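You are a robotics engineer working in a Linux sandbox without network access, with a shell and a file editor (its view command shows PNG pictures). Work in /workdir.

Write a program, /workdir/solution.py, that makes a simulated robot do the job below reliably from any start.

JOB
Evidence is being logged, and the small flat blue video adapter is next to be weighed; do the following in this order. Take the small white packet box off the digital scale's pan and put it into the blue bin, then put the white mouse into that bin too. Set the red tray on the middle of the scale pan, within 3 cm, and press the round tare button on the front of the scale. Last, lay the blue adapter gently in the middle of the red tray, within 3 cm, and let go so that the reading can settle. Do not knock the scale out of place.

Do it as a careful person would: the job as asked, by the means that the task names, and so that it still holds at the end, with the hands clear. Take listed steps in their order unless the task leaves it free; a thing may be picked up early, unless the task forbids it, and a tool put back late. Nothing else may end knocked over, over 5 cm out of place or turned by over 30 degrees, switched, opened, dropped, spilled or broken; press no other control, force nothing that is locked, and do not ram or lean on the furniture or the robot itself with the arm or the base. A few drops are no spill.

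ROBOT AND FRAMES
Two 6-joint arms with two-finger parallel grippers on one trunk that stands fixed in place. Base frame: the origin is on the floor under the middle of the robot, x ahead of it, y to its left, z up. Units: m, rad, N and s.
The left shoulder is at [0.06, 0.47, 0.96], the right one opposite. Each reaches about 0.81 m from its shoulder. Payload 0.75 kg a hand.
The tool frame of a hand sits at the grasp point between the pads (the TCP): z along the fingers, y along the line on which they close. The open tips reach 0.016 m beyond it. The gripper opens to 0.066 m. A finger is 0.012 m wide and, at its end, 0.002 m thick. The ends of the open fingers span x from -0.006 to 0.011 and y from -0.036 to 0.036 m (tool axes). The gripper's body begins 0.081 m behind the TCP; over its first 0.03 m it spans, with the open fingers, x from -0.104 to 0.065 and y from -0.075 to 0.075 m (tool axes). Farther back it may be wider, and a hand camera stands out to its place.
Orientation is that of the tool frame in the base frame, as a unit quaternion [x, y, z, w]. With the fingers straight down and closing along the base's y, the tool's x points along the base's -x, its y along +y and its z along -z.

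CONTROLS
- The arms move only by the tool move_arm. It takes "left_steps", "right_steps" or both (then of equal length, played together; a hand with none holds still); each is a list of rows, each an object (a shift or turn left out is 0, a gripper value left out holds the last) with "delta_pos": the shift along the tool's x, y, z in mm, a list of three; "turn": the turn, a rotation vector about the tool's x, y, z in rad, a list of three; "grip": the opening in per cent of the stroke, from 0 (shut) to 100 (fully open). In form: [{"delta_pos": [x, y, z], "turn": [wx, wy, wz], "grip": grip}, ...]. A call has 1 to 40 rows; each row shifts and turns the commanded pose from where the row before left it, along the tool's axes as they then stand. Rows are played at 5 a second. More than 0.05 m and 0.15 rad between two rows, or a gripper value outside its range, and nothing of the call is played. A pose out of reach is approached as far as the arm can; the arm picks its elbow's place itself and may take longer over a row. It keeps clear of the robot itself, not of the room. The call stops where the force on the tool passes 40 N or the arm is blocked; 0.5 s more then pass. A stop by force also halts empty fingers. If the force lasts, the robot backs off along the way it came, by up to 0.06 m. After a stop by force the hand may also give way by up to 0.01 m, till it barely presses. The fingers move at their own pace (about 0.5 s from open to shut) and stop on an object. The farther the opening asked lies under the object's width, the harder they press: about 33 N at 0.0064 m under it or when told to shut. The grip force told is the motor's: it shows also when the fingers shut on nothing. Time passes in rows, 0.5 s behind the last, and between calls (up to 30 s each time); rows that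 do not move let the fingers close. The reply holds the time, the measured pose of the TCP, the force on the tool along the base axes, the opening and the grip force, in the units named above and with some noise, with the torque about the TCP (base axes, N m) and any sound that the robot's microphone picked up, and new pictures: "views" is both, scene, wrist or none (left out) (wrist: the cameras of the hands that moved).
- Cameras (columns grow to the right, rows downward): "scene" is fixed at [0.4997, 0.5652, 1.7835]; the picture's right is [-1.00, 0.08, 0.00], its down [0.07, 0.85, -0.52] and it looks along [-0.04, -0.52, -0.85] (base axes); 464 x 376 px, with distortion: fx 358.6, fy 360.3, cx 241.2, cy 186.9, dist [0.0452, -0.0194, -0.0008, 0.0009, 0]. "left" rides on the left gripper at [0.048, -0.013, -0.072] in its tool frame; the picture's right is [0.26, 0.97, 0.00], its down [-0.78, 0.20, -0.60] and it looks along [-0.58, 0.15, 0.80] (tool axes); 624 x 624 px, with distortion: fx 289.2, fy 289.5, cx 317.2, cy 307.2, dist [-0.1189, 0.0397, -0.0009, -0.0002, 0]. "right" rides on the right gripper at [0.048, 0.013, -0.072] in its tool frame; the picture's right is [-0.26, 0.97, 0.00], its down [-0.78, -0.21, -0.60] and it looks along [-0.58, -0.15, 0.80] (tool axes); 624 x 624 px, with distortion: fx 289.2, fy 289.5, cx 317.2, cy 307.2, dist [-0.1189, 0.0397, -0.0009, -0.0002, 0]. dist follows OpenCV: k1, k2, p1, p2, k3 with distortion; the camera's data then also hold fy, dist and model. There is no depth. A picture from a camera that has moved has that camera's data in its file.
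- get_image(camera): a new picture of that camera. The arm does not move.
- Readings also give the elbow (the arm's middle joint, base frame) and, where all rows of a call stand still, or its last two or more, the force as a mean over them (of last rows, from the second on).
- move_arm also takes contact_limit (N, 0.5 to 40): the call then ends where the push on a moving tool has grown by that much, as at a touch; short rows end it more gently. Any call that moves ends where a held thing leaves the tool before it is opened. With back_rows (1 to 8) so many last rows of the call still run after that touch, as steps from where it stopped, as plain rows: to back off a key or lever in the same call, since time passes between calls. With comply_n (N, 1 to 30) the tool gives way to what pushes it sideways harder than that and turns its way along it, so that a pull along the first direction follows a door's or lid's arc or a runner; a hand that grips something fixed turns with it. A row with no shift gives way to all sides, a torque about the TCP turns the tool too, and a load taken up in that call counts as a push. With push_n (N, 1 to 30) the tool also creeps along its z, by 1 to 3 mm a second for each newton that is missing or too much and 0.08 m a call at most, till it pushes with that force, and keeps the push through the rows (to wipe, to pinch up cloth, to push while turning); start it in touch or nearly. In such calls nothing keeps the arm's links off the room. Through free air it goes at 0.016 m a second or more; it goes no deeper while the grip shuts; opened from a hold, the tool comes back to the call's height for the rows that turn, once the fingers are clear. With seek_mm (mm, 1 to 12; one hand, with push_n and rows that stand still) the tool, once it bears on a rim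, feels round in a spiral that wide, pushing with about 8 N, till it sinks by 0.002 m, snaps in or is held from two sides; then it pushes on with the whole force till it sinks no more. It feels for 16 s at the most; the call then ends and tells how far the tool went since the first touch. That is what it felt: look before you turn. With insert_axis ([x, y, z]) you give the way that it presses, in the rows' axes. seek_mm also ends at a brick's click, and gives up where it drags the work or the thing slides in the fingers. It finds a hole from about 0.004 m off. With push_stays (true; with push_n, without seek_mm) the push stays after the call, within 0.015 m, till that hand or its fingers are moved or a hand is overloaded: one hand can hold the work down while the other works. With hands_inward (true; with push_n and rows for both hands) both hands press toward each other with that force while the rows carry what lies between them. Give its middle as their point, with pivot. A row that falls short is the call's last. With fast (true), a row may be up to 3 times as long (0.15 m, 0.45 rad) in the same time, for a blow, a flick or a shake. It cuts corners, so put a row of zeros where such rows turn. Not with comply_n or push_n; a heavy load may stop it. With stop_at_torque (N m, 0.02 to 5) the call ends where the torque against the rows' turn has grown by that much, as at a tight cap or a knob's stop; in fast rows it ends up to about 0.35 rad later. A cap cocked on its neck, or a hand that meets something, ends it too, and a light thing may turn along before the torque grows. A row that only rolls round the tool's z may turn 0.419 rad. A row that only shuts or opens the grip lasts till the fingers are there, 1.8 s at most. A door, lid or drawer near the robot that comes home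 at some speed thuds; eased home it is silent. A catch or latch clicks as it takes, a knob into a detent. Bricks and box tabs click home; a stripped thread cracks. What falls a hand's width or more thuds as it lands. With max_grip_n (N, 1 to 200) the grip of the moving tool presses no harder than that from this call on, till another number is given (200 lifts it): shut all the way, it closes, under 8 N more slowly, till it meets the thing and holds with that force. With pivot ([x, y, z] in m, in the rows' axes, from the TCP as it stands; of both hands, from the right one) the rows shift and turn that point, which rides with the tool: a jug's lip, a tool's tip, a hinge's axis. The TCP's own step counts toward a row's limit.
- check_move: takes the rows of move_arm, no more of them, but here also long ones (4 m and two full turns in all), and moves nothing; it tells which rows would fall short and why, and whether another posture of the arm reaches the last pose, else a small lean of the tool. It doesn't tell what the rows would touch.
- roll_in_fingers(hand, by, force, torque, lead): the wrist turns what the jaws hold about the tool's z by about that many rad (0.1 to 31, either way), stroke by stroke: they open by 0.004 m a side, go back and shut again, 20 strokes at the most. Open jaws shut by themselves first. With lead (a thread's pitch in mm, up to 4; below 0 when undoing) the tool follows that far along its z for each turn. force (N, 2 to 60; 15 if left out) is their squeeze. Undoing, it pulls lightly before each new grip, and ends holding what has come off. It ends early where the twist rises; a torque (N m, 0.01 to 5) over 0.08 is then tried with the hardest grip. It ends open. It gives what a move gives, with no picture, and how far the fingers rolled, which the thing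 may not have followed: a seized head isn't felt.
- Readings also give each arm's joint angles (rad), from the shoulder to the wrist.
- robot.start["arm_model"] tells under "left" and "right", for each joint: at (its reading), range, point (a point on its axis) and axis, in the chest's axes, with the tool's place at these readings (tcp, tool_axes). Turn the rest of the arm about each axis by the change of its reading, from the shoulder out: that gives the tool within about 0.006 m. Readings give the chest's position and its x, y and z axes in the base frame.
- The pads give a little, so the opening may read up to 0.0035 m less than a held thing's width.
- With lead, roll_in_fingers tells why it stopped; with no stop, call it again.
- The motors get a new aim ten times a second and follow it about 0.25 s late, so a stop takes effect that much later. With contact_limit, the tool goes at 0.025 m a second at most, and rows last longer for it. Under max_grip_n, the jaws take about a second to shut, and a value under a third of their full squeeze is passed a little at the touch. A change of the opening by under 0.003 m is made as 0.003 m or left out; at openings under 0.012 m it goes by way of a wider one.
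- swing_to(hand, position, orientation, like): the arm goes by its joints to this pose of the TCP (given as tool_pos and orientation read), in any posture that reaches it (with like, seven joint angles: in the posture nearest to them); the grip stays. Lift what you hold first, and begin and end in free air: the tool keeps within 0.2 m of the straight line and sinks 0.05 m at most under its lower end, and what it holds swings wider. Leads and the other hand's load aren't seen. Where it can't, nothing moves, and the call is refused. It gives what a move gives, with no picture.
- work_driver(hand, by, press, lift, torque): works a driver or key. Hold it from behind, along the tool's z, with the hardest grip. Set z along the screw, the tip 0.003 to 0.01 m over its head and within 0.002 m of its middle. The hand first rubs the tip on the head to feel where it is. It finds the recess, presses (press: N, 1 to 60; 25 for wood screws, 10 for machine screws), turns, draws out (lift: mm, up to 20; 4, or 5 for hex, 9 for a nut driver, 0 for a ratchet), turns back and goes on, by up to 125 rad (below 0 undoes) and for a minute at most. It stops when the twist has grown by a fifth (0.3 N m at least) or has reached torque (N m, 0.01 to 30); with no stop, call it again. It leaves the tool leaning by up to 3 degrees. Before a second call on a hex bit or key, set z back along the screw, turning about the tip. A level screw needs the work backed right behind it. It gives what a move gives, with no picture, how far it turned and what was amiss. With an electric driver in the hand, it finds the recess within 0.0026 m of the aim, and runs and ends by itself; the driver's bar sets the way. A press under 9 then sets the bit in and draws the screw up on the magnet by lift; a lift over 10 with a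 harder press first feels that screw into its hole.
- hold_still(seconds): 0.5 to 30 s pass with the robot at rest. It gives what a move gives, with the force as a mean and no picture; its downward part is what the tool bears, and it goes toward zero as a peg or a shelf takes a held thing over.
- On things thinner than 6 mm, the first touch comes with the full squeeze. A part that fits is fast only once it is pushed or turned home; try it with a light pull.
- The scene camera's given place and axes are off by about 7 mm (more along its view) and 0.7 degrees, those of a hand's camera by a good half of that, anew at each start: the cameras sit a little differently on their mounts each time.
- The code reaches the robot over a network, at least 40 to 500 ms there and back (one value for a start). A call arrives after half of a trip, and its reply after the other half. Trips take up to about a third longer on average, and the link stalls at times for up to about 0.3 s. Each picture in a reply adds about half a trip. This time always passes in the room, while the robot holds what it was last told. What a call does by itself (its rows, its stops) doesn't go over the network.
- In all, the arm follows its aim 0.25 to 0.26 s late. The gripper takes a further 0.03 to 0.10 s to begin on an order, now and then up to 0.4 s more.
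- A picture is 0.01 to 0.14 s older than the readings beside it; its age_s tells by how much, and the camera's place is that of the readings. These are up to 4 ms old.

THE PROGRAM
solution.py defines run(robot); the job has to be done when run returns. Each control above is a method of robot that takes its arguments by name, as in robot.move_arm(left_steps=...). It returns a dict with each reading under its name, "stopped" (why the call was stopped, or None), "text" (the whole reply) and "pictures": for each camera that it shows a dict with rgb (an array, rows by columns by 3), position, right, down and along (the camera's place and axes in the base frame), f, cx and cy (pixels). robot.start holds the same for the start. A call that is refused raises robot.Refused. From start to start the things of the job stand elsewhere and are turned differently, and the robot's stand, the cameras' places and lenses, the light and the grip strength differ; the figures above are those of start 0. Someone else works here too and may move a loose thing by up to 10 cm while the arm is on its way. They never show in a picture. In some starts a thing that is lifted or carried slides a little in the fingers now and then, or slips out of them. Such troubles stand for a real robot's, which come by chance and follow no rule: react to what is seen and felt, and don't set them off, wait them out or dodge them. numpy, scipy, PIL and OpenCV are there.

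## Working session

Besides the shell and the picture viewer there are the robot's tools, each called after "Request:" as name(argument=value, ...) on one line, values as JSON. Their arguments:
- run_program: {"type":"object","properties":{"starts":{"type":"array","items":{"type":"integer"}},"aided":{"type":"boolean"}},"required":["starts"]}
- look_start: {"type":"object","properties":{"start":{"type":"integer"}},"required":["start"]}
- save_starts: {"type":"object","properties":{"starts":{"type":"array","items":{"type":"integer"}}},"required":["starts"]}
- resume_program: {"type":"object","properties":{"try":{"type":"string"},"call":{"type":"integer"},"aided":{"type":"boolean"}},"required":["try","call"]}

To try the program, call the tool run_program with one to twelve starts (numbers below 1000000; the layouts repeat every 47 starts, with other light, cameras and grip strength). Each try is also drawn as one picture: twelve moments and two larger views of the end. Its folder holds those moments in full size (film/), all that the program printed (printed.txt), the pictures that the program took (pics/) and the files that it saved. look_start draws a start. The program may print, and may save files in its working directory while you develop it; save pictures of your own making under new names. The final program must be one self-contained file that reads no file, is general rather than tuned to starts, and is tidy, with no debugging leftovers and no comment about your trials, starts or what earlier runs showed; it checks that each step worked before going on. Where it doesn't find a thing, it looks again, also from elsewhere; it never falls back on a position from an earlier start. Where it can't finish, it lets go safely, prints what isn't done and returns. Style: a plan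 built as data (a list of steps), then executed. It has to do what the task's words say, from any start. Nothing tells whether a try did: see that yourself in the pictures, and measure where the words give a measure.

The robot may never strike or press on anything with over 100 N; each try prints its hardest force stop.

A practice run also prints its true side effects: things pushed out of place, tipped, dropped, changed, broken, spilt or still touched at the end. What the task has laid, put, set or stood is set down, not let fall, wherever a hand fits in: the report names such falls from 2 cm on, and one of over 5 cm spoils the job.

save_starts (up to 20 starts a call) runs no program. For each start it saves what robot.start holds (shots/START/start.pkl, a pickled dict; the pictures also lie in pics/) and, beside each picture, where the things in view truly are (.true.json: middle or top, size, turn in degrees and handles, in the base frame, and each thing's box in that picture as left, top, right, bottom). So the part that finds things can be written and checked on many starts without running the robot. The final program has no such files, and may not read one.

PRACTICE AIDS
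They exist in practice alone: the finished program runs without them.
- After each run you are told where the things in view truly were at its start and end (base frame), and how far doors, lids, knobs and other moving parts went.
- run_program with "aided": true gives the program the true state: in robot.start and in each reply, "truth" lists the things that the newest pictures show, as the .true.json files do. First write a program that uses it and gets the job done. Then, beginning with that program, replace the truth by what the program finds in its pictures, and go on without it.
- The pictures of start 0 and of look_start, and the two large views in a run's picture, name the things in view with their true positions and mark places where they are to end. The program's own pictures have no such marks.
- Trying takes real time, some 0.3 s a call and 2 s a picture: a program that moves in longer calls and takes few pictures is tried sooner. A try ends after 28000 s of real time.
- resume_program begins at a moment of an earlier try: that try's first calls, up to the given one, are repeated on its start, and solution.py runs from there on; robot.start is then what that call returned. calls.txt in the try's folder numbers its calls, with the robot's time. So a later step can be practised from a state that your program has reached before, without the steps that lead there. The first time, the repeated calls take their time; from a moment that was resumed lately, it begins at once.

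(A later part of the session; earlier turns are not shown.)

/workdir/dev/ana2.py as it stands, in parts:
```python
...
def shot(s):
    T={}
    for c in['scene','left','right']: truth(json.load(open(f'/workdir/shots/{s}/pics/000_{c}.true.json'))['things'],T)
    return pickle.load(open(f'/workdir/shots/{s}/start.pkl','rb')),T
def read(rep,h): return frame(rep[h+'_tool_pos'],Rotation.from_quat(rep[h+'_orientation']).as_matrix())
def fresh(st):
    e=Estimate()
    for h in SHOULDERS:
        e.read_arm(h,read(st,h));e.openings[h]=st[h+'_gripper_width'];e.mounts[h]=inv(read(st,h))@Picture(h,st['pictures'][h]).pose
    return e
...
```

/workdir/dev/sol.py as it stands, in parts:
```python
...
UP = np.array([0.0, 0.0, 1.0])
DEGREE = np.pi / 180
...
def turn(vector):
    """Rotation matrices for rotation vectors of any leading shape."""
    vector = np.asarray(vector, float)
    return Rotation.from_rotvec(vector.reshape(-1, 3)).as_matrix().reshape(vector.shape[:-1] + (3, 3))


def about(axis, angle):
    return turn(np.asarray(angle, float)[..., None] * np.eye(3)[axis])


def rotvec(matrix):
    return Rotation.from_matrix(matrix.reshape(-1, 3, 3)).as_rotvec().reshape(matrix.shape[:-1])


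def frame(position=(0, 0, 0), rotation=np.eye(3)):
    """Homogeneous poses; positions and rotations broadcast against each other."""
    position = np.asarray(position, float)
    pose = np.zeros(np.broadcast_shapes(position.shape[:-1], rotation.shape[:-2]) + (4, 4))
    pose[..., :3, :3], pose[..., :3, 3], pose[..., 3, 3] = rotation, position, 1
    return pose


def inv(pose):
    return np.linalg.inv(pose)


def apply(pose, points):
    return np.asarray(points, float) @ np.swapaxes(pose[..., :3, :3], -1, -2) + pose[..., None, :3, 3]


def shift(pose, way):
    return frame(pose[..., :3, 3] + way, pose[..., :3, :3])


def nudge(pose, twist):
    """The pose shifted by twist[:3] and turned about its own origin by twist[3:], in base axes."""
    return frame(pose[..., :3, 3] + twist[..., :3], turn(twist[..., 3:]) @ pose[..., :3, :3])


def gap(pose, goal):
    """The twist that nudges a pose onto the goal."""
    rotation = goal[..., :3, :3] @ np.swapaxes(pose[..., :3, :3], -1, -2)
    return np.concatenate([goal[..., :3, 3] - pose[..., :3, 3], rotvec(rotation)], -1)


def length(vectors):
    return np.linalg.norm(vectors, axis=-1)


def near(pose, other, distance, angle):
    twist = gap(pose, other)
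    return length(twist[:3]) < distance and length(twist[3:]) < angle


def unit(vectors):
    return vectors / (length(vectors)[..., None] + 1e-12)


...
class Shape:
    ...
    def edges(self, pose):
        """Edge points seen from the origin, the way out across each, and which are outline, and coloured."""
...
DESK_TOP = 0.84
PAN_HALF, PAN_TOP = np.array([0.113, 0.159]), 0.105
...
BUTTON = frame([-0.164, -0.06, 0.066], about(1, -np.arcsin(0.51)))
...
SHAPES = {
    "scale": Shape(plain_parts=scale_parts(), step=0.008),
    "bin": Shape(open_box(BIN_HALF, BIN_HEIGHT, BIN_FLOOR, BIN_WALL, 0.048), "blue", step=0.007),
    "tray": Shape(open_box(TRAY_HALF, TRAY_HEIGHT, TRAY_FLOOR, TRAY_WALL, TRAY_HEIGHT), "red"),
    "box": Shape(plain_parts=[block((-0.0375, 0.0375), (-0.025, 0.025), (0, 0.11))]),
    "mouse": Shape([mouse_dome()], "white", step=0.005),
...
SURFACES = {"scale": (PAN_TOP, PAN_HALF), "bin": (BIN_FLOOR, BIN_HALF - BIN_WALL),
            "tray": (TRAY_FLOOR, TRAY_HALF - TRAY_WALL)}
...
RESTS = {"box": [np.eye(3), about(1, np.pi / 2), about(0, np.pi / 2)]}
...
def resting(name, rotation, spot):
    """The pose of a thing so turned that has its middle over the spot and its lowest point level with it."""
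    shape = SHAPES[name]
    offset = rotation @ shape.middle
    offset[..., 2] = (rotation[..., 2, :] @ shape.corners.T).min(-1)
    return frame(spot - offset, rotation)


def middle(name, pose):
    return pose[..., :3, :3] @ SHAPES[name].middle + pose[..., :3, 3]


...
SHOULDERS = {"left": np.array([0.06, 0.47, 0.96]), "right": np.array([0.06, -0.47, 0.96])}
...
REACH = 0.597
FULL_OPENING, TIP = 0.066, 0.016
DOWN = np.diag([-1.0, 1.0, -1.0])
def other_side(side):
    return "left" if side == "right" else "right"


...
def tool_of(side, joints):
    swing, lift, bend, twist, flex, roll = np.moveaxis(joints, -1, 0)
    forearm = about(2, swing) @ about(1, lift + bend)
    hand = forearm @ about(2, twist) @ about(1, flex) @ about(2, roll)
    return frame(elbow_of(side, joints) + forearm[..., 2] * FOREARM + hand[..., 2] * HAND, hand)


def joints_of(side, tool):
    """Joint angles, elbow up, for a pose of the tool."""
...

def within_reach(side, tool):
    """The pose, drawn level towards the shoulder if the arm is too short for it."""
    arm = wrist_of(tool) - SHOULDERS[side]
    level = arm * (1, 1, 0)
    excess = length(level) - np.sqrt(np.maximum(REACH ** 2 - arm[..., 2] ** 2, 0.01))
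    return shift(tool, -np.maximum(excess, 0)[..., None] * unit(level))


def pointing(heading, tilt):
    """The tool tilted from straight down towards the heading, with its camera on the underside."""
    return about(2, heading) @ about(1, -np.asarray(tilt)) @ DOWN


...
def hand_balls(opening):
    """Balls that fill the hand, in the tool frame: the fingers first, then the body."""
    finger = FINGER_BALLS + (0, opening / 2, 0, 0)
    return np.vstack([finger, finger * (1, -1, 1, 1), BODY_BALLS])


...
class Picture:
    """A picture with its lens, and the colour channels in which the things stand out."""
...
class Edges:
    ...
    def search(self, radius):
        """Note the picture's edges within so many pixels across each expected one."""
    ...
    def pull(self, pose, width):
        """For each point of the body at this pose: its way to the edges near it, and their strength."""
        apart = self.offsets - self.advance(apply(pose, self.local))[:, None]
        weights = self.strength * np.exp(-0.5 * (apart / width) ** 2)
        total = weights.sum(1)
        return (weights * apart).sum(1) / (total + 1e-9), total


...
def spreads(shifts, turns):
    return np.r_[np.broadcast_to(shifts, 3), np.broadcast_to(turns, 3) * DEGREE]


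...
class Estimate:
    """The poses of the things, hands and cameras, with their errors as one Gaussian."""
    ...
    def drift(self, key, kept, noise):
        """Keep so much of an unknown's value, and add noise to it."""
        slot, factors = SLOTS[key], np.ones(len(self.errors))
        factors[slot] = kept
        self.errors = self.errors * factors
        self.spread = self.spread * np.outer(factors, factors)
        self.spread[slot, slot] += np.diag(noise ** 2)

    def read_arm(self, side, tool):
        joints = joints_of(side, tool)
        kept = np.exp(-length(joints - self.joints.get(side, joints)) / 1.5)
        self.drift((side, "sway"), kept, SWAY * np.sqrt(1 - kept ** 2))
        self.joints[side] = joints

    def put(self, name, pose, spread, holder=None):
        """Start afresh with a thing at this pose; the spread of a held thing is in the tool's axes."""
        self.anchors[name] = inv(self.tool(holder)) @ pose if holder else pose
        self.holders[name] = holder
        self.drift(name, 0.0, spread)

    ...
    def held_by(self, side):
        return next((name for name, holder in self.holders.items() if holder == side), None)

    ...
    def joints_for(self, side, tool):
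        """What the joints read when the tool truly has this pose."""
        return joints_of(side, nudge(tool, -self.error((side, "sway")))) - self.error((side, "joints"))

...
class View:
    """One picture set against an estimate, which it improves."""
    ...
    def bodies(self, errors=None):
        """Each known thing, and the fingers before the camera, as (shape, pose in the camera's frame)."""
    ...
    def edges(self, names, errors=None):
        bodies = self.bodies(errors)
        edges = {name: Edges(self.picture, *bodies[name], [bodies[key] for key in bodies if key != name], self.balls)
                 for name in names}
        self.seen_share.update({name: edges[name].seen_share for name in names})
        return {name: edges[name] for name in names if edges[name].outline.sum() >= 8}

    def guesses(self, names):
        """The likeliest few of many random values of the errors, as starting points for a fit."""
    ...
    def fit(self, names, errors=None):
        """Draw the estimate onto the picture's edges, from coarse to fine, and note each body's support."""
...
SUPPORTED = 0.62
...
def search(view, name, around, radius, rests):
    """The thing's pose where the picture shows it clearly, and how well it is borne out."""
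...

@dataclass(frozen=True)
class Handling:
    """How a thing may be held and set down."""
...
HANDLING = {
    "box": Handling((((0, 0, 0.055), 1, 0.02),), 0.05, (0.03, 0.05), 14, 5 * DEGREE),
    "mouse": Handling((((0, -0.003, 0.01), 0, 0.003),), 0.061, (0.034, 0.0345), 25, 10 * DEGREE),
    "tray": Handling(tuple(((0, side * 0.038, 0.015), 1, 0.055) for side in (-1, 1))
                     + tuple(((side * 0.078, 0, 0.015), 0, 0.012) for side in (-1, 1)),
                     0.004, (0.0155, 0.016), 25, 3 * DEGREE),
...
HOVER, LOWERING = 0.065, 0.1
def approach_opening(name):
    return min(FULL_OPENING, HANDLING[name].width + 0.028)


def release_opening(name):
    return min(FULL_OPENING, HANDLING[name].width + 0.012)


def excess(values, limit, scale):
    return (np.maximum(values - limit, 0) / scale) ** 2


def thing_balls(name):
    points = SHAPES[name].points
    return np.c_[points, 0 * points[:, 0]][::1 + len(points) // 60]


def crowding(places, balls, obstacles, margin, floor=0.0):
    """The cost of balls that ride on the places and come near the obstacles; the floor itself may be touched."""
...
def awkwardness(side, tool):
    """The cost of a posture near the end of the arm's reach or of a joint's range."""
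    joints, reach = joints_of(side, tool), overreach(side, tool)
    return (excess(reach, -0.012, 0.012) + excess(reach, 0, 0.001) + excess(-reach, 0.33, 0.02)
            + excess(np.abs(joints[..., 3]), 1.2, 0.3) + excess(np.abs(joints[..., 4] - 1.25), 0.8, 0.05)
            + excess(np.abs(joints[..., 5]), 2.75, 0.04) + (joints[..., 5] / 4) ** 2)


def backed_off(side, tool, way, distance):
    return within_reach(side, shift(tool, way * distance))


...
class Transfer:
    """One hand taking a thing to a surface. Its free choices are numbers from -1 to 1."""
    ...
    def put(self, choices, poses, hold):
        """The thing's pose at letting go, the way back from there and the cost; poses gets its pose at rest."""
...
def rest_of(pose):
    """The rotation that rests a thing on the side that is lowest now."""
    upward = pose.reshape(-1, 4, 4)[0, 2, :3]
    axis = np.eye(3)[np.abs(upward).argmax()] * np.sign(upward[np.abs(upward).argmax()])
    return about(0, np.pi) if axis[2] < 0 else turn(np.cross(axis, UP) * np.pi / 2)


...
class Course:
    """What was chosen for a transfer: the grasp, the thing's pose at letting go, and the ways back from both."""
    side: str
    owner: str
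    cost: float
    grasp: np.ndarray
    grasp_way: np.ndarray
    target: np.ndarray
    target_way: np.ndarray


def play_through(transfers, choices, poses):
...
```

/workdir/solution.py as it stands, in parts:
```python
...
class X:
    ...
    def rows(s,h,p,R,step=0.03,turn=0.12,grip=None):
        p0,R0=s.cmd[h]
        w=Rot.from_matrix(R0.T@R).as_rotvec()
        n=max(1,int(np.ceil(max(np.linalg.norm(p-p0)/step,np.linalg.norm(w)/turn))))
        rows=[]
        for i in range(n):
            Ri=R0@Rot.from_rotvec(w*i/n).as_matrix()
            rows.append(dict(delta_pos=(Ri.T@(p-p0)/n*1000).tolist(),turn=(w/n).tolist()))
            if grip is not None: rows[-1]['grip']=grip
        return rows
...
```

```bash
cd /workdir/dev; cat > src/h_motion.py <<'E'


# ---------------------------------------------------------------- moving the arms

class Setback(Exception):
    """Something did not go as planned; the step looks afresh and tries again."""


FRICTION_LAG = np.array([3, 14, 9, 4, 5, 4]) / 1000  # how far each joint trails its command, in rad
FAST, CAREFUL, SLOW = 0.03, 0.012, 0.004  # m a row


def line(start, end, pace, spin=0):
    """Poses from start to end that turn about the vertical and lean by the least; spin adds whole turns."""
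    x, y, z, w = Rotation.from_matrix(end[:3, :3] @ start[:3, :3].T).as_quat(canonical=True)
    yaw = 2 * np.arctan2(z, w) + 2 * np.pi * spin
    lean = rotvec(end[:3, :3] @ (about(2, yaw) @ start[:3, :3]).T)
    way = end[:3, 3] - start[:3, 3]
    count = int(max(length(way), (abs(yaw) + length(lean)) * 0.25) / pace) + 1
    share = np.linspace(0, 1, count + 1)[1:]
    leans = turn(share[:, None] * (about(2, yaw * (share - 1)) @ lean))
    return frame(start[:3, 3] + share[:, None] * way, leans @ about(2, yaw * share) @ start[:3, :3])


def route(side, start, end, obstacles, name, hold, opening):
    """The lowest path of up, across and down that keeps the hand and its load clear of the obstacles."""
    balls, paths = hand_balls(opening), []
    if name:
        balls = np.vstack([balls, np.c_[apply(hold, thing_balls(name)[:, :3]), thing_balls(name)[:, 3]]])
    pace = FAST * (0.7 if name else 1)
    for height, inward, spin in itertools.product(np.arange(0.88, 1.22, 0.025), (0, 0.08), (0, -1, 1)):
        corners = [start, *(within_reach(side, shift(pose, max(0, height - pose[2, 3]) * UP)) for pose in (start, end)), end]
        if inward:
            corners[1:3] = [shift(pose, (-inward, 0, 0)) for pose in corners[1:3]]
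        legs = [line(a, b, pace, spin * (index == 1)) for index, (a, b) in enumerate(zip(corners, corners[1:]))
                if not near(a, b, 1e-4, 1e-3)]
        path = within_reach(side, np.concatenate([start[None], *legs]))
        joints = joints_of(side, path)
        if np.abs(np.diff(joints, axis=0)).max(initial=0) > 1:
            continue
        cost = crowding(path, balls, obstacles, 0.03) + 20 * excess(np.abs(joints[:, 4] - 1.27), 0.85, 0.05)
        cost += excess(np.abs(joints[:, 5]), 2.95, 0.02)
        paths.append((cost.max() + 0.05 * cost.sum() + 0.03 * len(path), path))
    if not paths:
        raise Setback("no way for the arm")
    return min(paths, key=lambda entry: entry[0])[1]


class Arm:
    """Drives one arm so that its hand truly goes where it is asked to, in spite of its soft joints."""

    def __init__(self, side, cell):
        self.side, self.cell = side, cell
        self.command = self.reading(cell.robot.start)
        self.bias, self.drag = np.zeros(6), np.zeros(6)

    def reading(self, reply):
        rotation = Rotation.from_quat(reply[f"{self.side}_orientation"]).as_matrix()
        return frame(reply[f"{self.side}_tool_pos"], rotation)

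    @property
    def tool(self):
        return self.cell.estimate.tool(self.side)

    @property
    def opening(self):
        return self.cell.estimate.openings[self.side]

    @property
    def load(self):
        return self.cell.estimate.held_by(self.side)

    def send(self, rows, **options):
        reply = self.cell.robot.move_arm(**{f"{self.side}_steps": rows}, **options)
        self.cell.read(reply)
        return reply

    def rows_through(self, path):
        """Rows that lead each joint ahead of the path by as much as it trails."""
        rows, last = [], self.cell.estimate.joints[self.side]
        for joints in self.cell.estimate.joints_for(self.side, path):
            self.drag = np.clip(self.drag + (joints - last) / 0.003, -1, 1)
            command = joints + self.bias + self.drag * FRICTION_LAG
            command[2] = max(command[2], 0.12)
            twist = gap(self.command, tool_of(self.side, command))
            count = int(max(length(twist[:3]) / 0.047, length(twist[3:]) / 0.145)) + 1
            for _ in range(count):
                local = twist.reshape(2, 3) @ self.command[:3, :3] / count
                rows.append({"delta_pos": (1000 * local[0]).tolist(), "turn": local[1].tolist()})
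                self.command = nudge(self.command, twist / count)
            last = joints
        return rows

    def follow(self, path, opening=None, touching=False, **options):
        rows = self.rows_through(path) + [{}]
        if opening is not None:
            rows[0]["grip"] = 100 * opening / FULL_OPENING
        for first in range(0, len(rows), 40):
            reply = self.send(rows[first:first + 40], **options)
            if reply["stopped"]:
                break
        joints = self.cell.estimate.joints[self.side]
        lag = joints_of(self.side, self.command) - joints - self.drag * FRICTION_LAG
        if reply["stopped"] or (np.abs(lag - self.bias).max() > 0.12 and not touching):
            self.command, self.bias, self.drag = self.reading(reply), np.zeros(6), np.zeros(6)
        elif not touching:
            self.bias = lag
        if self.load and self.opening < max(HANDLING[self.load].width - 0.012, 0.0004):
            self.cell.dropped(self.load)
        if reply["stopped"] and not touching:
            raise Setback(f"the {self.side} arm was stopped: {reply['stopped']}")
        return reply

    def go(self, goal, pace=CAREFUL, tolerance=0.002, **options):
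        """Go straight to a pose, and correct what is left of the way."""
        self.follow(within_reach(self.side, line(self.tool, goal, pace), 0.006), **options)
        self.settle(goal, tolerance)

    def settle(self, goal, tolerance):
        for _ in range(3):
            if near(self.tool, goal, tolerance, 10 * tolerance):
                break
            self.follow(goal[None])

    def travel(self, goal, opening=None, tolerance=0.006):
        """Go to a pose over or around whatever is in the way."""
        estimate = self.cell.estimate
        hold = inv(self.tool) @ estimate.pose(self.load) if self.load else None
        self.follow(route(self.side, self.tool, goal, self.cell.standing(), self.load, hold,
                          max(self.opening, opening or 0)), opening)
        self.settle(goal, tolerance)

    def grip(self, opening, **options):
        self.send([{"grip": 100 * opening / FULL_OPENING}, {}, {}], **options)
E
cat > src/i_cell.py <<'E'


# ---------------------------------------------------------------- looking

RESTING = spreads((0.012, 0.012, 0.0005), (0.4, 0.4, 10))
IN_HAND = spreads((0.004, 0.001, 0.004), (2, 5, 2))
PARKED = {"left": frame((0.3, 0.48, 1.12), pointing(-15 * DEGREE, 20 * DEGREE)),
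          "right": frame((0.31, -0.38, 1.12), pointing(25 * DEGREE, 20 * DEGREE))}


class Cell:
    """The robot at its desk: its arms, and what its cameras have told so far."""

    def __init__(self, robot):
        self.robot, self.estimate = robot, Estimate()
        self.arms = {side: Arm(side, self) for side in SHOULDERS}
        self.last_places = {}
        self.read(robot.start)
        for side, arm in self.arms.items():
            self.estimate.mounts[side] = inv(arm.command) @ Picture(side, robot.start["pictures"][side]).pose

    def read(self, reply):
        for side, arm in self.arms.items():
            self.estimate.read_arm(side, arm.reading(reply))
            self.estimate.openings[side] = reply[f"{side}_gripper_width"]

    def standing(self):
        """The poses of the known things that no hand holds."""
        return {name: self.estimate.pose(name) for name, holder in self.estimate.holders.items() if not holder}

    def lose(self, name):
        self.last_places[name] = middle(name, self.estimate.pose(name))
        self.estimate.lose(name)

    def dropped(self, name):
        self.lose(name)
        raise Setback(f"the {name} slipped out of the fingers")

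    def look(self, camera, wanted=()):
        """Take a picture, bring the estimate up to date by it, and tell which things it bore out."""
        picture = Picture(camera, self.robot.get_image(camera=camera)["pictures"][camera])
        if camera != "scene":
            self.estimate.read_arm(camera, picture.pose @ inv(self.estimate.mounts[camera]))
        return self.study(picture, wanted)

    def study(self, picture, wanted):
        estimate = self.estimate
        for name, holder in estimate.holders.items():
            if holder:
                estimate.drift(name, 1.0, IN_HAND / 2)
            else:
                play = 0.0003 if name == "scale" else 0.003 if name in wanted else 0.001
                estimate.drift(name, (1, 1, 0, 0, 0, 1), spreads((play, play, 0.0005), (0.3, 0.3, 600 * play)))
        names = list(estimate.anchors)
        if picture.camera != "scene" and not estimate.held_by(picture.camera):
            names += [0, 1]
        view = self.register(picture, names)
        doubted = [name for name in names if view.support.get(name, 1) < SUPPORTED]
        if doubted:
            names = [name for name in names if name not in doubted]
            shares = view.seen_share
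            view = self.register(picture, names)
            view.seen_share = {**shares, **view.seen_share}
        moved = {}
        for name in SHAPES:
            known, in_view = name in estimate.anchors, view.seen_share.get(name, 0) > 0.4
            if estimate.holders.get(name) or not (in_view if known else name in wanted):
                continue
            if name not in doubted and (name not in wanted or (known and name == "scale")):
                continue
            pose, score = self.search_for(view, name)
            held_score = view.support.get(name, 0) * view.seen_share.get(name, 0) ** 0.2
            if pose is not None and (not known or name in doubted or (
                    score > held_score + 0.03 and near(pose, view.estimate.pose(name), 0.04, 4))):
                moved[name] = pose
                view.estimate.put(name, pose, RESTING)
        if moved:
            for name, pose in moved.items():
                estimate.put(name, pose, RESTING)
            names = list(dict.fromkeys(names + list(moved)))
            start = view.estimate.errors
            view = View(picture, estimate).fit(names, start)
        self.estimate = view.estimate
        return {name for name in names if view.support.get(name, 0) >= SUPPORTED and view.seen_share[name] > 0.3}

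    def register(self, picture, names):
        view = View(picture, self.estimate)
        fits = [View(picture, self.estimate).fit(names, start) for start in [None, *view.guesses(names)]]
        return max(fits, key=lambda fit: fit.merit - fit.strain / 4)

    def search_for(self, view, name):
        if name in view.estimate.anchors:
            pose = view.estimate.pose(name)
            return search(view, name, middle(name, pose), 0.13, [rest_of(pose)])
        if name in self.last_places:
            return search(view, name, self.last_places[name], 0.22, RESTS.get(name, [np.eye(3)]))
        if name == "box" and "scale" in view.estimate.anchors:
            return search(view, name, view.estimate.pose("scale")[:3, 3] + PAN_TOP * UP, 0.2, [np.eye(3)])
        return search(view, name, np.zeros(3), 9, [np.eye(3)])

    def use(self, side):
        """The arm, once the other one is out of its way."""
        other = self.arms[other_side(side)]
        if not near(other.tool, PARKED[other.side], 0.04, 0.3):
            other.travel(PARKED[other.side], FULL_OPENING, 0.03)
        return self.arms[side]

    def look_at(self, point, wanted, side=None, distance=0.16, swing=0.0):
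        """Bring a hand's camera to bear on a point."""
        side = side or min(SHOULDERS, key=lambda side: length(point - SHOULDERS[side]))
        way = point - SHOULDERS[side]
        heading = np.arctan2(way[1], way[0]) + swing
        views = [within_reach(side, frame(point - back * pointing(heading, tilt + 0.2)[:, 2], pointing(heading, tilt)))
                 for back in distance + np.arange(0, 0.2, 0.03) for tilt in np.arange(0, 0.8, 0.1)]
        views = np.array(views)
        askew = length(np.cross(unit(point - views[:, :3, 3]), views[:, :3, :3] @ (-0.2, 0, 1)))
        costs = (crowding(views, hand_balls(FULL_OPENING), self.standing(), 0.04) + awkwardness(side, views)
                 + (askew / 0.1) ** 2 + length(views[:, :3, 3] - point) / 0.05 + views[:, 2, 2] * 3
                 + excess(-views[:, 2, 3], -0.99, 0.01))
        self.use(side).travel(views[costs.argmin()], FULL_OPENING, 0.02)
        return self.look(side, wanted)

    def find(self, name):
        """Look for a thing with one camera after another, from more and more places."""
        if name in self.estimate.anchors:
            return
        if name in self.last_places:
            point = np.append(self.last_places[name][:2], DESK_TOP + 0.04)
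            for swing in (0.0, 0.6, -0.6):
                if name in self.look_at(point, [name], distance=0.22, swing=swing):
                    return
            del self.last_places[name]
        for y, x in itertools.product((0.4, -0.2, 0.1, -0.5), (0.42, 0.6)):
            self.look("scene", [name])
            if name in self.estimate.anchors:
                if name in self.look_at(middle(name, self.estimate.pose(name)), [name]):
                    return
                self.estimate.lose(name)
            if name in self.look_at(np.array([x, y, DESK_TOP]), [name], distance=0.28):
                return
        raise Setback(f"the {name} is nowhere to be seen")

    def survey(self):
        """Find the scale from above, then everything else with the hands' cameras."""
        self.study(Picture("scene", self.robot.start["pictures"]["scene"]), ["scale", "box"])
        for side, arm in self.arms.items():
            arm.travel(PARKED[side], FULL_OPENING, 0.03)
        self.look("scene", ["scale", "box"])
        self.look("right", [name for name in ("scale", "bin", "tray", "mouse") if name not in self.estimate.anchors])
        self.look("left", [name for name in ("scale", "adapter") if name not in self.estimate.anchors])
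        for name in SHAPES:
            self.find(name)
E
cat > src/j_steps.py <<'E'


# ---------------------------------------------------------------- the steps

@dataclass
class Move:
    """Set a thing on the surface of another: anywhere on it, or on its middle."""
    name: str
    owner: str
    centred: bool = False
    room_for: str = None  # a thing that is to be put beside it next

    def __str__(self):
        return f"put the {self.name} {'on' if self.owner == 'scale' else 'into'} the {self.owner}"

    def holds(self, cell):
        poses = cell.standing()
        if self.name not in poses or self.owner not in poses:
            return False
        height, half = SURFACES[self.owner]
        local = inv(poses[self.owner]) @ poses[self.name]
        offset = middle(self.name, local)[:2]
        lowest = apply(local, SHAPES[self.name].corners)[:, 2].min()
        return abs(lowest - height) < 0.004 and (length(offset) < 0.019 if self.centred else (np.abs(offset) < half).all())

    def transfers(self, side, hold=None):
        transfers = [Transfer(side, self.name, self.owner, self.centred, hold)]
        return transfers + [Transfer(side, self.room_for, self.owner, False)] * bool(self.room_for)

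    def relay(self, side, hold=None):
        """By way of the pan, from which the other hand takes it on."""
        return [Transfer(side, self.name, "scale", False, hold),
                Transfer(other_side(side), self.name, self.owner, self.centred)]

    def choose(self, cell):
        poses = cell.standing()

        def distance(side, name):
            return length((poses[name][:3, 3] - SHOULDERS[side])[:2])

        sides = [side for side in SHOULDERS if distance(side, self.name) < 0.76]
        direct = [best_course(self.transfers(side)[:1], poses) for side in sides if distance(side, self.owner) < 0.85]
        best = min(direct, key=lambda course: course.cost, default=None)
        if best is None or best.cost > 12:
            for side in sides:
                if distance(other_side(side), self.owner) < 0.85:
                    course = best_course(self.relay(side), poses)
                    course.cost, course.relayed = course.cost + 8, True
                    best = course if best is None or course.cost < best.cost else best
        if best is None or best.cost > 400:
            raise Setback(f"no hand gets at the {self.name}")
        return best

    def pick(self, cell, course):
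        """Close in on the thing, aiming anew by each picture, then grip it and lift it."""
        name, arm = self.name, cell.use(course.side)
        planned = cell.estimate.pose(name)

        def aim(distance):
            pose = cell.estimate.pose(name)
            if not near(pose, planned, 0.025, 15 * DEGREE):
                raise Setback(f"the {name} is not where it was")
            moved = gap(planned, pose) * (1, 1, 0, 0, 0, 1)
            grasp = nudge(planned, moved) @ inv(planned) @ course.grasp
            return within_reach(arm.side, shift(grasp, distance * course.grasp_way), 0.006 * (distance < HOVER))

        arm.travel(aim(HOVER), approach_opening(name))
        if name not in cell.look(arm.side, [name]):
            cell.lose(name)
            raise Setback(f"the {name} is not where it was")
        arm.go(aim(HOVER), tolerance=0.004)
        arm.go(aim(0.035), tolerance=0.003)
        cell.look(arm.side)
        arm.go(aim(0.03), tolerance=0.0015)
        arm.go(aim(0.0), SLOW, tolerance=0.0025)
        cell.look(arm.side)
        handling = HANDLING[name]
        arm.grip(0.0, max_grip_n=handling.force)
        if not -0.007 < arm.opening - handling.width < 0.005:
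            arm.grip(approach_opening(name))
            arm.go(aim(HOVER), tolerance=0.01)
            raise Setback(f"the fingers missed the {name}")
        cell.estimate.put(name, cell.estimate.pose(name), IN_HAND, arm.side)
        arm.go(backed_off(arm.side, arm.tool, course.grasp_way, 0.03), SLOW * 2, tolerance=0.01)
        cell.look(arm.side)

    def place(self, cell, course):
        """Carry the thing over its place, lower it till it stands, let go and draw back."""
        name, arm = self.name, cell.arms[course.side]

        def hold():
            return inv(arm.tool) @ cell.estimate.pose(name)

        def replan():
            transfers = (self.relay if course.relayed else self.transfers)(arm.side, hold())
            return best_course(transfers, {**cell.standing(), name: cell.estimate.pose(name)})

        def aim(distance):
            moved = gap(owner, cell.estimate.pose(chosen.owner)) * (1, 1, 0, 0, 0, 1)
            tool = nudge(owner, moved) @ inv(owner) @ chosen.target @ inv(hold())
            return within_reach(arm.side, shift(tool, distance * chosen.target_way), 0.006 * (distance < 0.05))

        chosen, owner = replan(), cell.estimate.pose(course.owner)
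        arm.travel(aim(LOWERING))
        cell.look("scene")
        cell.look(arm.side)
        if not near(owner, cell.estimate.pose(course.owner), 0.015, 8 * DEGREE):
            chosen, owner = replan(), cell.estimate.pose(course.owner)
            arm.travel(aim(LOWERING))
        arm.go(aim(0.06), tolerance=0.005)
        arm.go(aim(0.015), tolerance=0.003)
        cell.look(arm.side)
        arm.go(aim(0.012), tolerance=0.002)
        arm.follow(line(arm.tool, shift(aim(0.0), -0.002 * UP), SLOW / 2), touching=True)
        pose = cell.estimate.pose(name)
        arm.grip(release_opening(name))
        spot = np.append(middle(name, pose)[:2], cell.estimate.pose(course.owner)[2, 3] + SURFACES[course.owner][0])
        cell.estimate.put(name, resting(name, levelled(pose), spot), RESTING / 2)
        start = arm.tool
        arm.go(within_reach(arm.side, shift(start, 0.04 * chosen.target_way), 0.006), SLOW * 2, tolerance=0.02)
        arm.go(backed_off(arm.side, start, chosen.target_way, LOWERING), tolerance=0.02)
        if name not in cell.look(arm.side, [name]):
            cell.lose(name)

    def attempt(self, cell):
        for name in (self.owner, self.name):
            cell.find(name)
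        if not self.holds(cell):
            course = self.choose(cell)
            self.pick(cell, course)
            self.place(cell, course)
            cell.find(self.name)
        return self.holds(cell)


@dataclass
class Tare:
    """Press the tare button with the shut fingertips."""

    def __str__(self):
        return "press the tare button"

    def attempt(self, cell):
        button = cell.estimate.pose("scale") @ BUTTON
        side = min(SHOULDERS, key=lambda side: length(button[:3, 3] - SHOULDERS[side]))
        arm = cell.use(side)

        def aim(distance):
            return cell.estimate.pose("scale") @ BUTTON @ frame((distance + TIP) * UP, DOWN)

        arm.travel(aim(0.06), FULL_OPENING)
        cell.look(side)
        arm.go(aim(0.02), tolerance=0.003)
        cell.look(side)
        arm.grip(0.0, max_grip_n=20)
        arm.go(aim(0.008), SLOW, tolerance=0.0015)
        cell.look(side)
        for depth in (0.0, -0.004, -0.008, -0.012, -0.016):
            arm.follow(line(arm.tool, aim(depth), SLOW / 2), touching=True)
        arm.go(aim(0.06), tolerance=0.02)
        arm.travel(frame(button[:3, 3] + (-0.02, 0.06, 0.2), pointing(0, 0.75)), FULL_OPENING)
        cell.look(side)
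        return True


PLAN = [
    Move("box", "bin", room_for="mouse"),
    Move("mouse", "bin"),
    Move("tray", "scale", centred=True),
    Tare(),
    Move("adapter", "tray", centred=True),
]


def carry_out(step, cell):
    for _ in range(6):
        try:
            if step.attempt(cell):
                return True
        except Setback as setback:
            print(f"{step}: {setback}")
    return False


def run(robot):
    cell = Cell(robot)
    cell.survey()
    for index, step in enumerate(PLAN):
        if not carry_out(step, cell):
            print("not done:", "; ".join(map(str, PLAN[index:])))
            break
    for side in SHOULDERS:
        cell.use(side)
E
python3 - <<'E'
s=open('src/c_arms.py').read()
s=s.replace('def within_reach(side, tool):','def within_reach(side, tool, stretch=0.0):').replace('np.maximum(REACH ** 2 - arm','np.maximum((REACH + stretch) ** 2 - arm')
open('src/c_arms.py','w').write(s)
s=open('src/g_planning.py').read()
s=s.replace("    target_way: np.ndarray\n","    target_way: np.ndarray\n    relayed: bool = False\n")
s=s.replace('''@dataclass
class Course:''','''def levelled(pose):
    """The rotation that a thing comes to when it is let go on a surface."""
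    rest = rest_of(pose)
    yaw = pose[:3, :3] @ rest.T
    return about(2, np.arctan2(yaw[1, 0] - yaw[0, 1], yaw[0, 0] + yaw[1, 1])) @ rest


@dataclass
class Course:''')
open('src/g_planning.py','w').write(s)
E
cat > debug.py <<'E'


# ======== development only
import pickle as _pk, time as _time, traceback as _tb
_LOG = open("dbg.txt", "w")
_CALLS = []
np.set_printoptions(precision=3, suppress=True, linewidth=220)
_NAMES={'parcel scale':'scale','parts bin':'bin','reject tray':'tray','screen wipes box':'box','mouse':'mouse','video adapter':'adapter'}
_T = {}
def _d(*a): print(*a, file=_LOG, flush=True)
def _truth(things):
    for t in things or []:
        n=_NAMES.get(t['name'])
        if n is None or (n=='mouse' and abs(t['centre'][0]-0.52)<0.06 and t['yaw']==-95 and t['centre'][1]<-0.35): continue
        _T[n]=t
class _Spy:
    def __init__(s, r): s.r=r; s.start=r.start; s.Refused=r.Refused; s.n=0; s.t=0; _truth(r.start.get('truth')); _CALLS.append(('start',{},r.start))
    def __getattr__(s, k):
        f=getattr(s.r,k)
        def g(**kw):
            rep=f(**kw); s.n+=1; _truth(rep.get('truth')); _CALLS.append((k,kw,rep)); s.t=rep.get('t',s.t)
            extra=[l for l in rep['text'].split('\n') if not l.startswith(('t:','left','right','chest','truth')) and k!='get_image']
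            if rep.get('stopped') or extra: _d('   #%d'%s.n,'STOP' if rep.get('stopped') else 'text',rep.get('stopped'),str(extra)[:300])
            return rep
        return g
def _draw(view):
    im=np.ascontiguousarray(view.picture.rgb[...,::-1]);B=view.bodies()
    for n,e in view.edges(list(B)).items():
        e.search(4);tot=e.pull(B[n][1],1.5)[1]
        for u,f,o in zip(e.pixels,tot,e.outline): cv2.circle(im,tuple(np.round(u).astype(int)),1,((0,255,0) if o else (255,255,0)) if f>0.2 else (255,0,255),-1)
    return im
def _wrap(cls,name,fn):
    old=getattr(cls,name)
    setattr(cls,name,lambda self,*a,**k: fn(old,self,*a,**k))
def _study(old,self,picture,wanted):
    t=_time.process_time();res=old(self,picture,wanted);est=self.estimate;v=View(picture,est);B=v.bodies();out=''
    for n,e in v.edges(list(B)).items():
        e.search(4);sup=np.minimum(e.pull(B[n][1],1.5)[1][e.outline]/0.4,1).mean()
        out+=' | %s%s %.2f/%.1f'%(str(n)[:3],'' if n in res else '?',sup,e.seen_share)
        if n in _T:
            t_=_T[n];p=est.pose(n);c=middle(n,p) if n!='scale' else p[:3,3]+(-0.02,0,0.21)
            per=180 if n in('box','tray') else 360
            y=(np.degrees(np.arctan2(p[1,0],p[0,0]))-t_['yaw']-90*(n=='scale')+per/2)%per-per/2
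            out+=' (%.0f %.0f %.0f y%.0f'%(*((c-t_['centre'])*1000),y)+(' t%.0f/%.0f)'%(np.degrees(np.arccos(min(1,p[2,2]))),t_['tilt']) if est.holders[n] or t_['tilt'] else ')')
    _d('#%d look %s %s %.1fs'%(self.robot.n,picture.camera,list(wanted),_time.process_time()-t)+out)
    cv2.imwrite('v%03d.jpg'%self.robot.n,_draw(v),[1,85])
    return res
_wrap(Cell,'study',_study)
def _follow(old,self,path,opening=None,touching=False,**k):
    rep=old(self,path,opening,touching,**k);g=gap(path[-1],self.tool)
    _d('   #%d t%.0f %s n%d to %s err %s %s F%s w%.1f%s'%(self.cell.robot.n,self.cell.robot.t,self.side[0],len(path),path[-1][:3,3],np.round(g[:3]*1000,1),np.round(np.degrees(length(g[3:])),1),rep[self.side+'_ft_force'],self.opening*1000,' touch' if touching else ''))
    return rep
_wrap(Arm,'follow',_follow)
def _grip(old,self,o,**k):
    old(self,o,**k);_d('   #%d grip %.0f -> %.1f force %s'%(self.cell.robot.n,o*1000,self.opening*1000,_CALLS[-1][2][self.side+'_grasp_force']))
_wrap(Arm,'grip',_grip)
_bc=best_course
def best_course(transfers,poses):
    t=_time.process_time();c=_bc(transfers,poses)
    _d('plan',[(x.side[0],x.name,x.owner) for x in transfers],'cost %.1f'%c.cost,'tilt %.0f'%np.degrees(np.arccos(-c.grasp[2,2])),'target',c.target[:3,3],'lean %.0f'%np.degrees(np.arccos(min(1,c.target[2,2]))),'%.1fs'%(_time.process_time()-t))
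    return c
_init=Setback.__init__
def _sb(self,*a): _d('SETBACK',*a); _init(self,*a)
Setback.__init__=_sb
_run=run
def run(robot):
    try: _run(_Spy(robot))
    except Exception: _d(_tb.format_exc()); print(_tb.format_exc()[-600:])
    finally:
        for c in _CALLS:
            for p in c[2].get('pictures',{}).values(): p['rgb']=cv2.imencode('.png',p['rgb'],[16,1])[1]
        _pk.dump(_CALLS,open('calls.pkl','wb'))
E
cat > build.sh <<'E'
#!/bin/bash
cd /workdir/dev; cat src/*.py > sol.py
if [ "$1" = final ]; then cp sol.py ../solution.py; elif [ "$1" = dev ]; then cat sol.py debug.py > ../solution.py; fi
E
bash build.sh dev
cat > fake.py <<'E'
# kinematic stand-in to catch plain errors: replays start pictures, moves perfectly
from ana2 import *
import sol
st,T=shot(2)
class R:
    start=st;Refused=RuntimeError
    def __init__(s): s.p={h:read(st,h) for h in SHOULDERS};s.w={h:0.066 for h in SHOULDERS};s.n=0
    def move_arm(s,left_steps=(),right_steps=(),**k):
        for h,rows in(('left',left_steps),('right',right_steps)):
            assert len(rows)<=40
            for r in rows:
                d=np.array(r.get('delta_pos',[0,0,0]))/1000;w=np.array(r.get('turn',[0,0,0]));assert length(d)<=0.05 and length(w)<=0.15
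                s.p[h]=s.p[h]@frame(d,turn(w))
                if 'grip' in r: s.w[h]=max(r['grip']*0.00066,s.width if r['grip']==0 else 0)
            s.n+=len(rows)
        o=dict(stopped=None)
        for h in SHOULDERS: o.update({h+'_tool_pos':s.p[h][:3,3],h+'_orientation':Rotation.from_matrix(s.p[h][:3,:3]).as_quat(),h+'_gripper_width':s.w[h]})
        return o
r=R();c=Cell(r)
for n,p in T.items(): c.estimate.put(n,p,RESTING)
c.look=lambda *a:set(SHAPES)
for step in PLAN:
    r.width=HANDLING[step.name].width if hasattr(step,'name') else 0;t=time.time()
    print(step,carry_out(step,c),r.n,time.time()-t)
E
OMP_NUM_THREADS=1 python3 fake.py
```

```text
put the box into the bin True 157 6.298173904418945
put the mouse into the bin True 328 3.2502012252807617
put the tray on the scale True 537 3.494636297225952
press the tare button True 655 0.3154144287109375
put the adapter into the tray True 837 3.853961944580078
```

Request:
run_program(starts=[1], aided=true)

```text
start 1: the program ran to its end; ended at 183 s after 87 calls; force stops 1, the hardest at 40 N; side effects: reject tray is still touched; picture: runs/006_start1/film.png
truly, at the start (base frame, m): screen wipes box middle [0.51, -0.06, 1.0], turned 180.0 degrees; parts bin middle [0.58, -0.27, 0.885], turned -180.0 degrees; mouse middle [0.346, -0.309, 0.857], turned -65.0 degrees; reject tray middle [0.435, -0.429, 0.852], turned -180.0 degrees; parcel scale pan top [0.51, 0.01, 0.945], turned -90.0 degrees; parcel scale tare button middle [0.346, -0.05, 0.904], slid to -0.0 (shut 0.0, open 0.002); video adapter middle [0.453, 0.312, 0.848], turned 170.0 degrees; note pad middle [0.45, 0.6, 0.87], turned -160.0 degrees; parcel scale middle [0.49, 0.01, 1.05], turned -90.0 degrees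; second near repair desk laptop lid middle [0.57, 0.57, 0.864], turned to -0.0 degrees (shut 0.0, open 130.0); laptop middle [0.57, 0.57, 0.849], turned -176.0 degrees; laptop power adapter middle [0.63, 0.56, 0.887], turned -172.0 degrees
truly, at the end (base frame, m): screen wipes box middle [0.562, -0.213, 0.899], turned -176.0 degrees; parts bin middle [0.58, -0.27, 0.885], turned -180.0 degrees; mouse middle [0.583, -0.307, 0.861], turned -176.0 degrees; reject tray middle [0.512, 0.01, 0.964], turned -154.0 degrees; parcel scale pan top [0.51, 0.01, 0.945], turned -90.0 degrees; parcel scale tare button middle [0.346, -0.05, 0.904], slid to -0.0 (shut 0.0, open 0.002); video adapter middle [0.453, 0.312, 0.848], turned 170.0 degrees; parcel scale middle [0.49, 0.01, 1.05], turned -90.0 degrees; note pad middle [0.45, 0.6, 0.87], turned -160.0 degrees; second near repair desk laptop lid middle [0.57, 0.57, 0.864], turned to -0.0 degrees (shut 0.0, open 130.0); laptop middle [0.57, 0.57, 0.849], turned -176.0 degrees; laptop power adapter middle [0.63, 0.56, 0.887], turned -172.0 degrees
truly, parts that move: parcel scale tare button slides from 0 (shut) to 2 (open) mm: -0 at the start, -0 to -0 on the way, -0 at the end; second near repair desk laptop lid turns from 0 (shut) to 130 (open) degrees: -0 at the start, -0 to -0 on the way, -0 at the end
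put the tray on the scale: the right arm was stopped: stopped in row 2 (right hand): the force on the tool passed its limit at 40 N (the readings are from after the stop); the commanded pose is now the measured one
e 1364, in run
    if not carry_out(step, cell):
           ~~~~~~~~~^^^^^^^^^^^^
  File "solution.py", line 1353, in carry_out
    if step.attempt(cell):
       ~~~~~~~~~~~~^^^^^^
  File "solution.py", line 1304, in attempt
    course = self.choose(cell)
  File "solution.py", line 1216, in choose
    sides = [side for side in SHOULDERS if distance(side, self.name) < 0.76]
                                           ~~~~~~~~^^^^^^^^^^^^^^^^^
  File "solution.py", line 1214, in distance
    return length((poses[name][:3, 3] - SHOULDERS[side])[:2])
                   ~~~~~^^^^^^
KeyError: 'tray'
```

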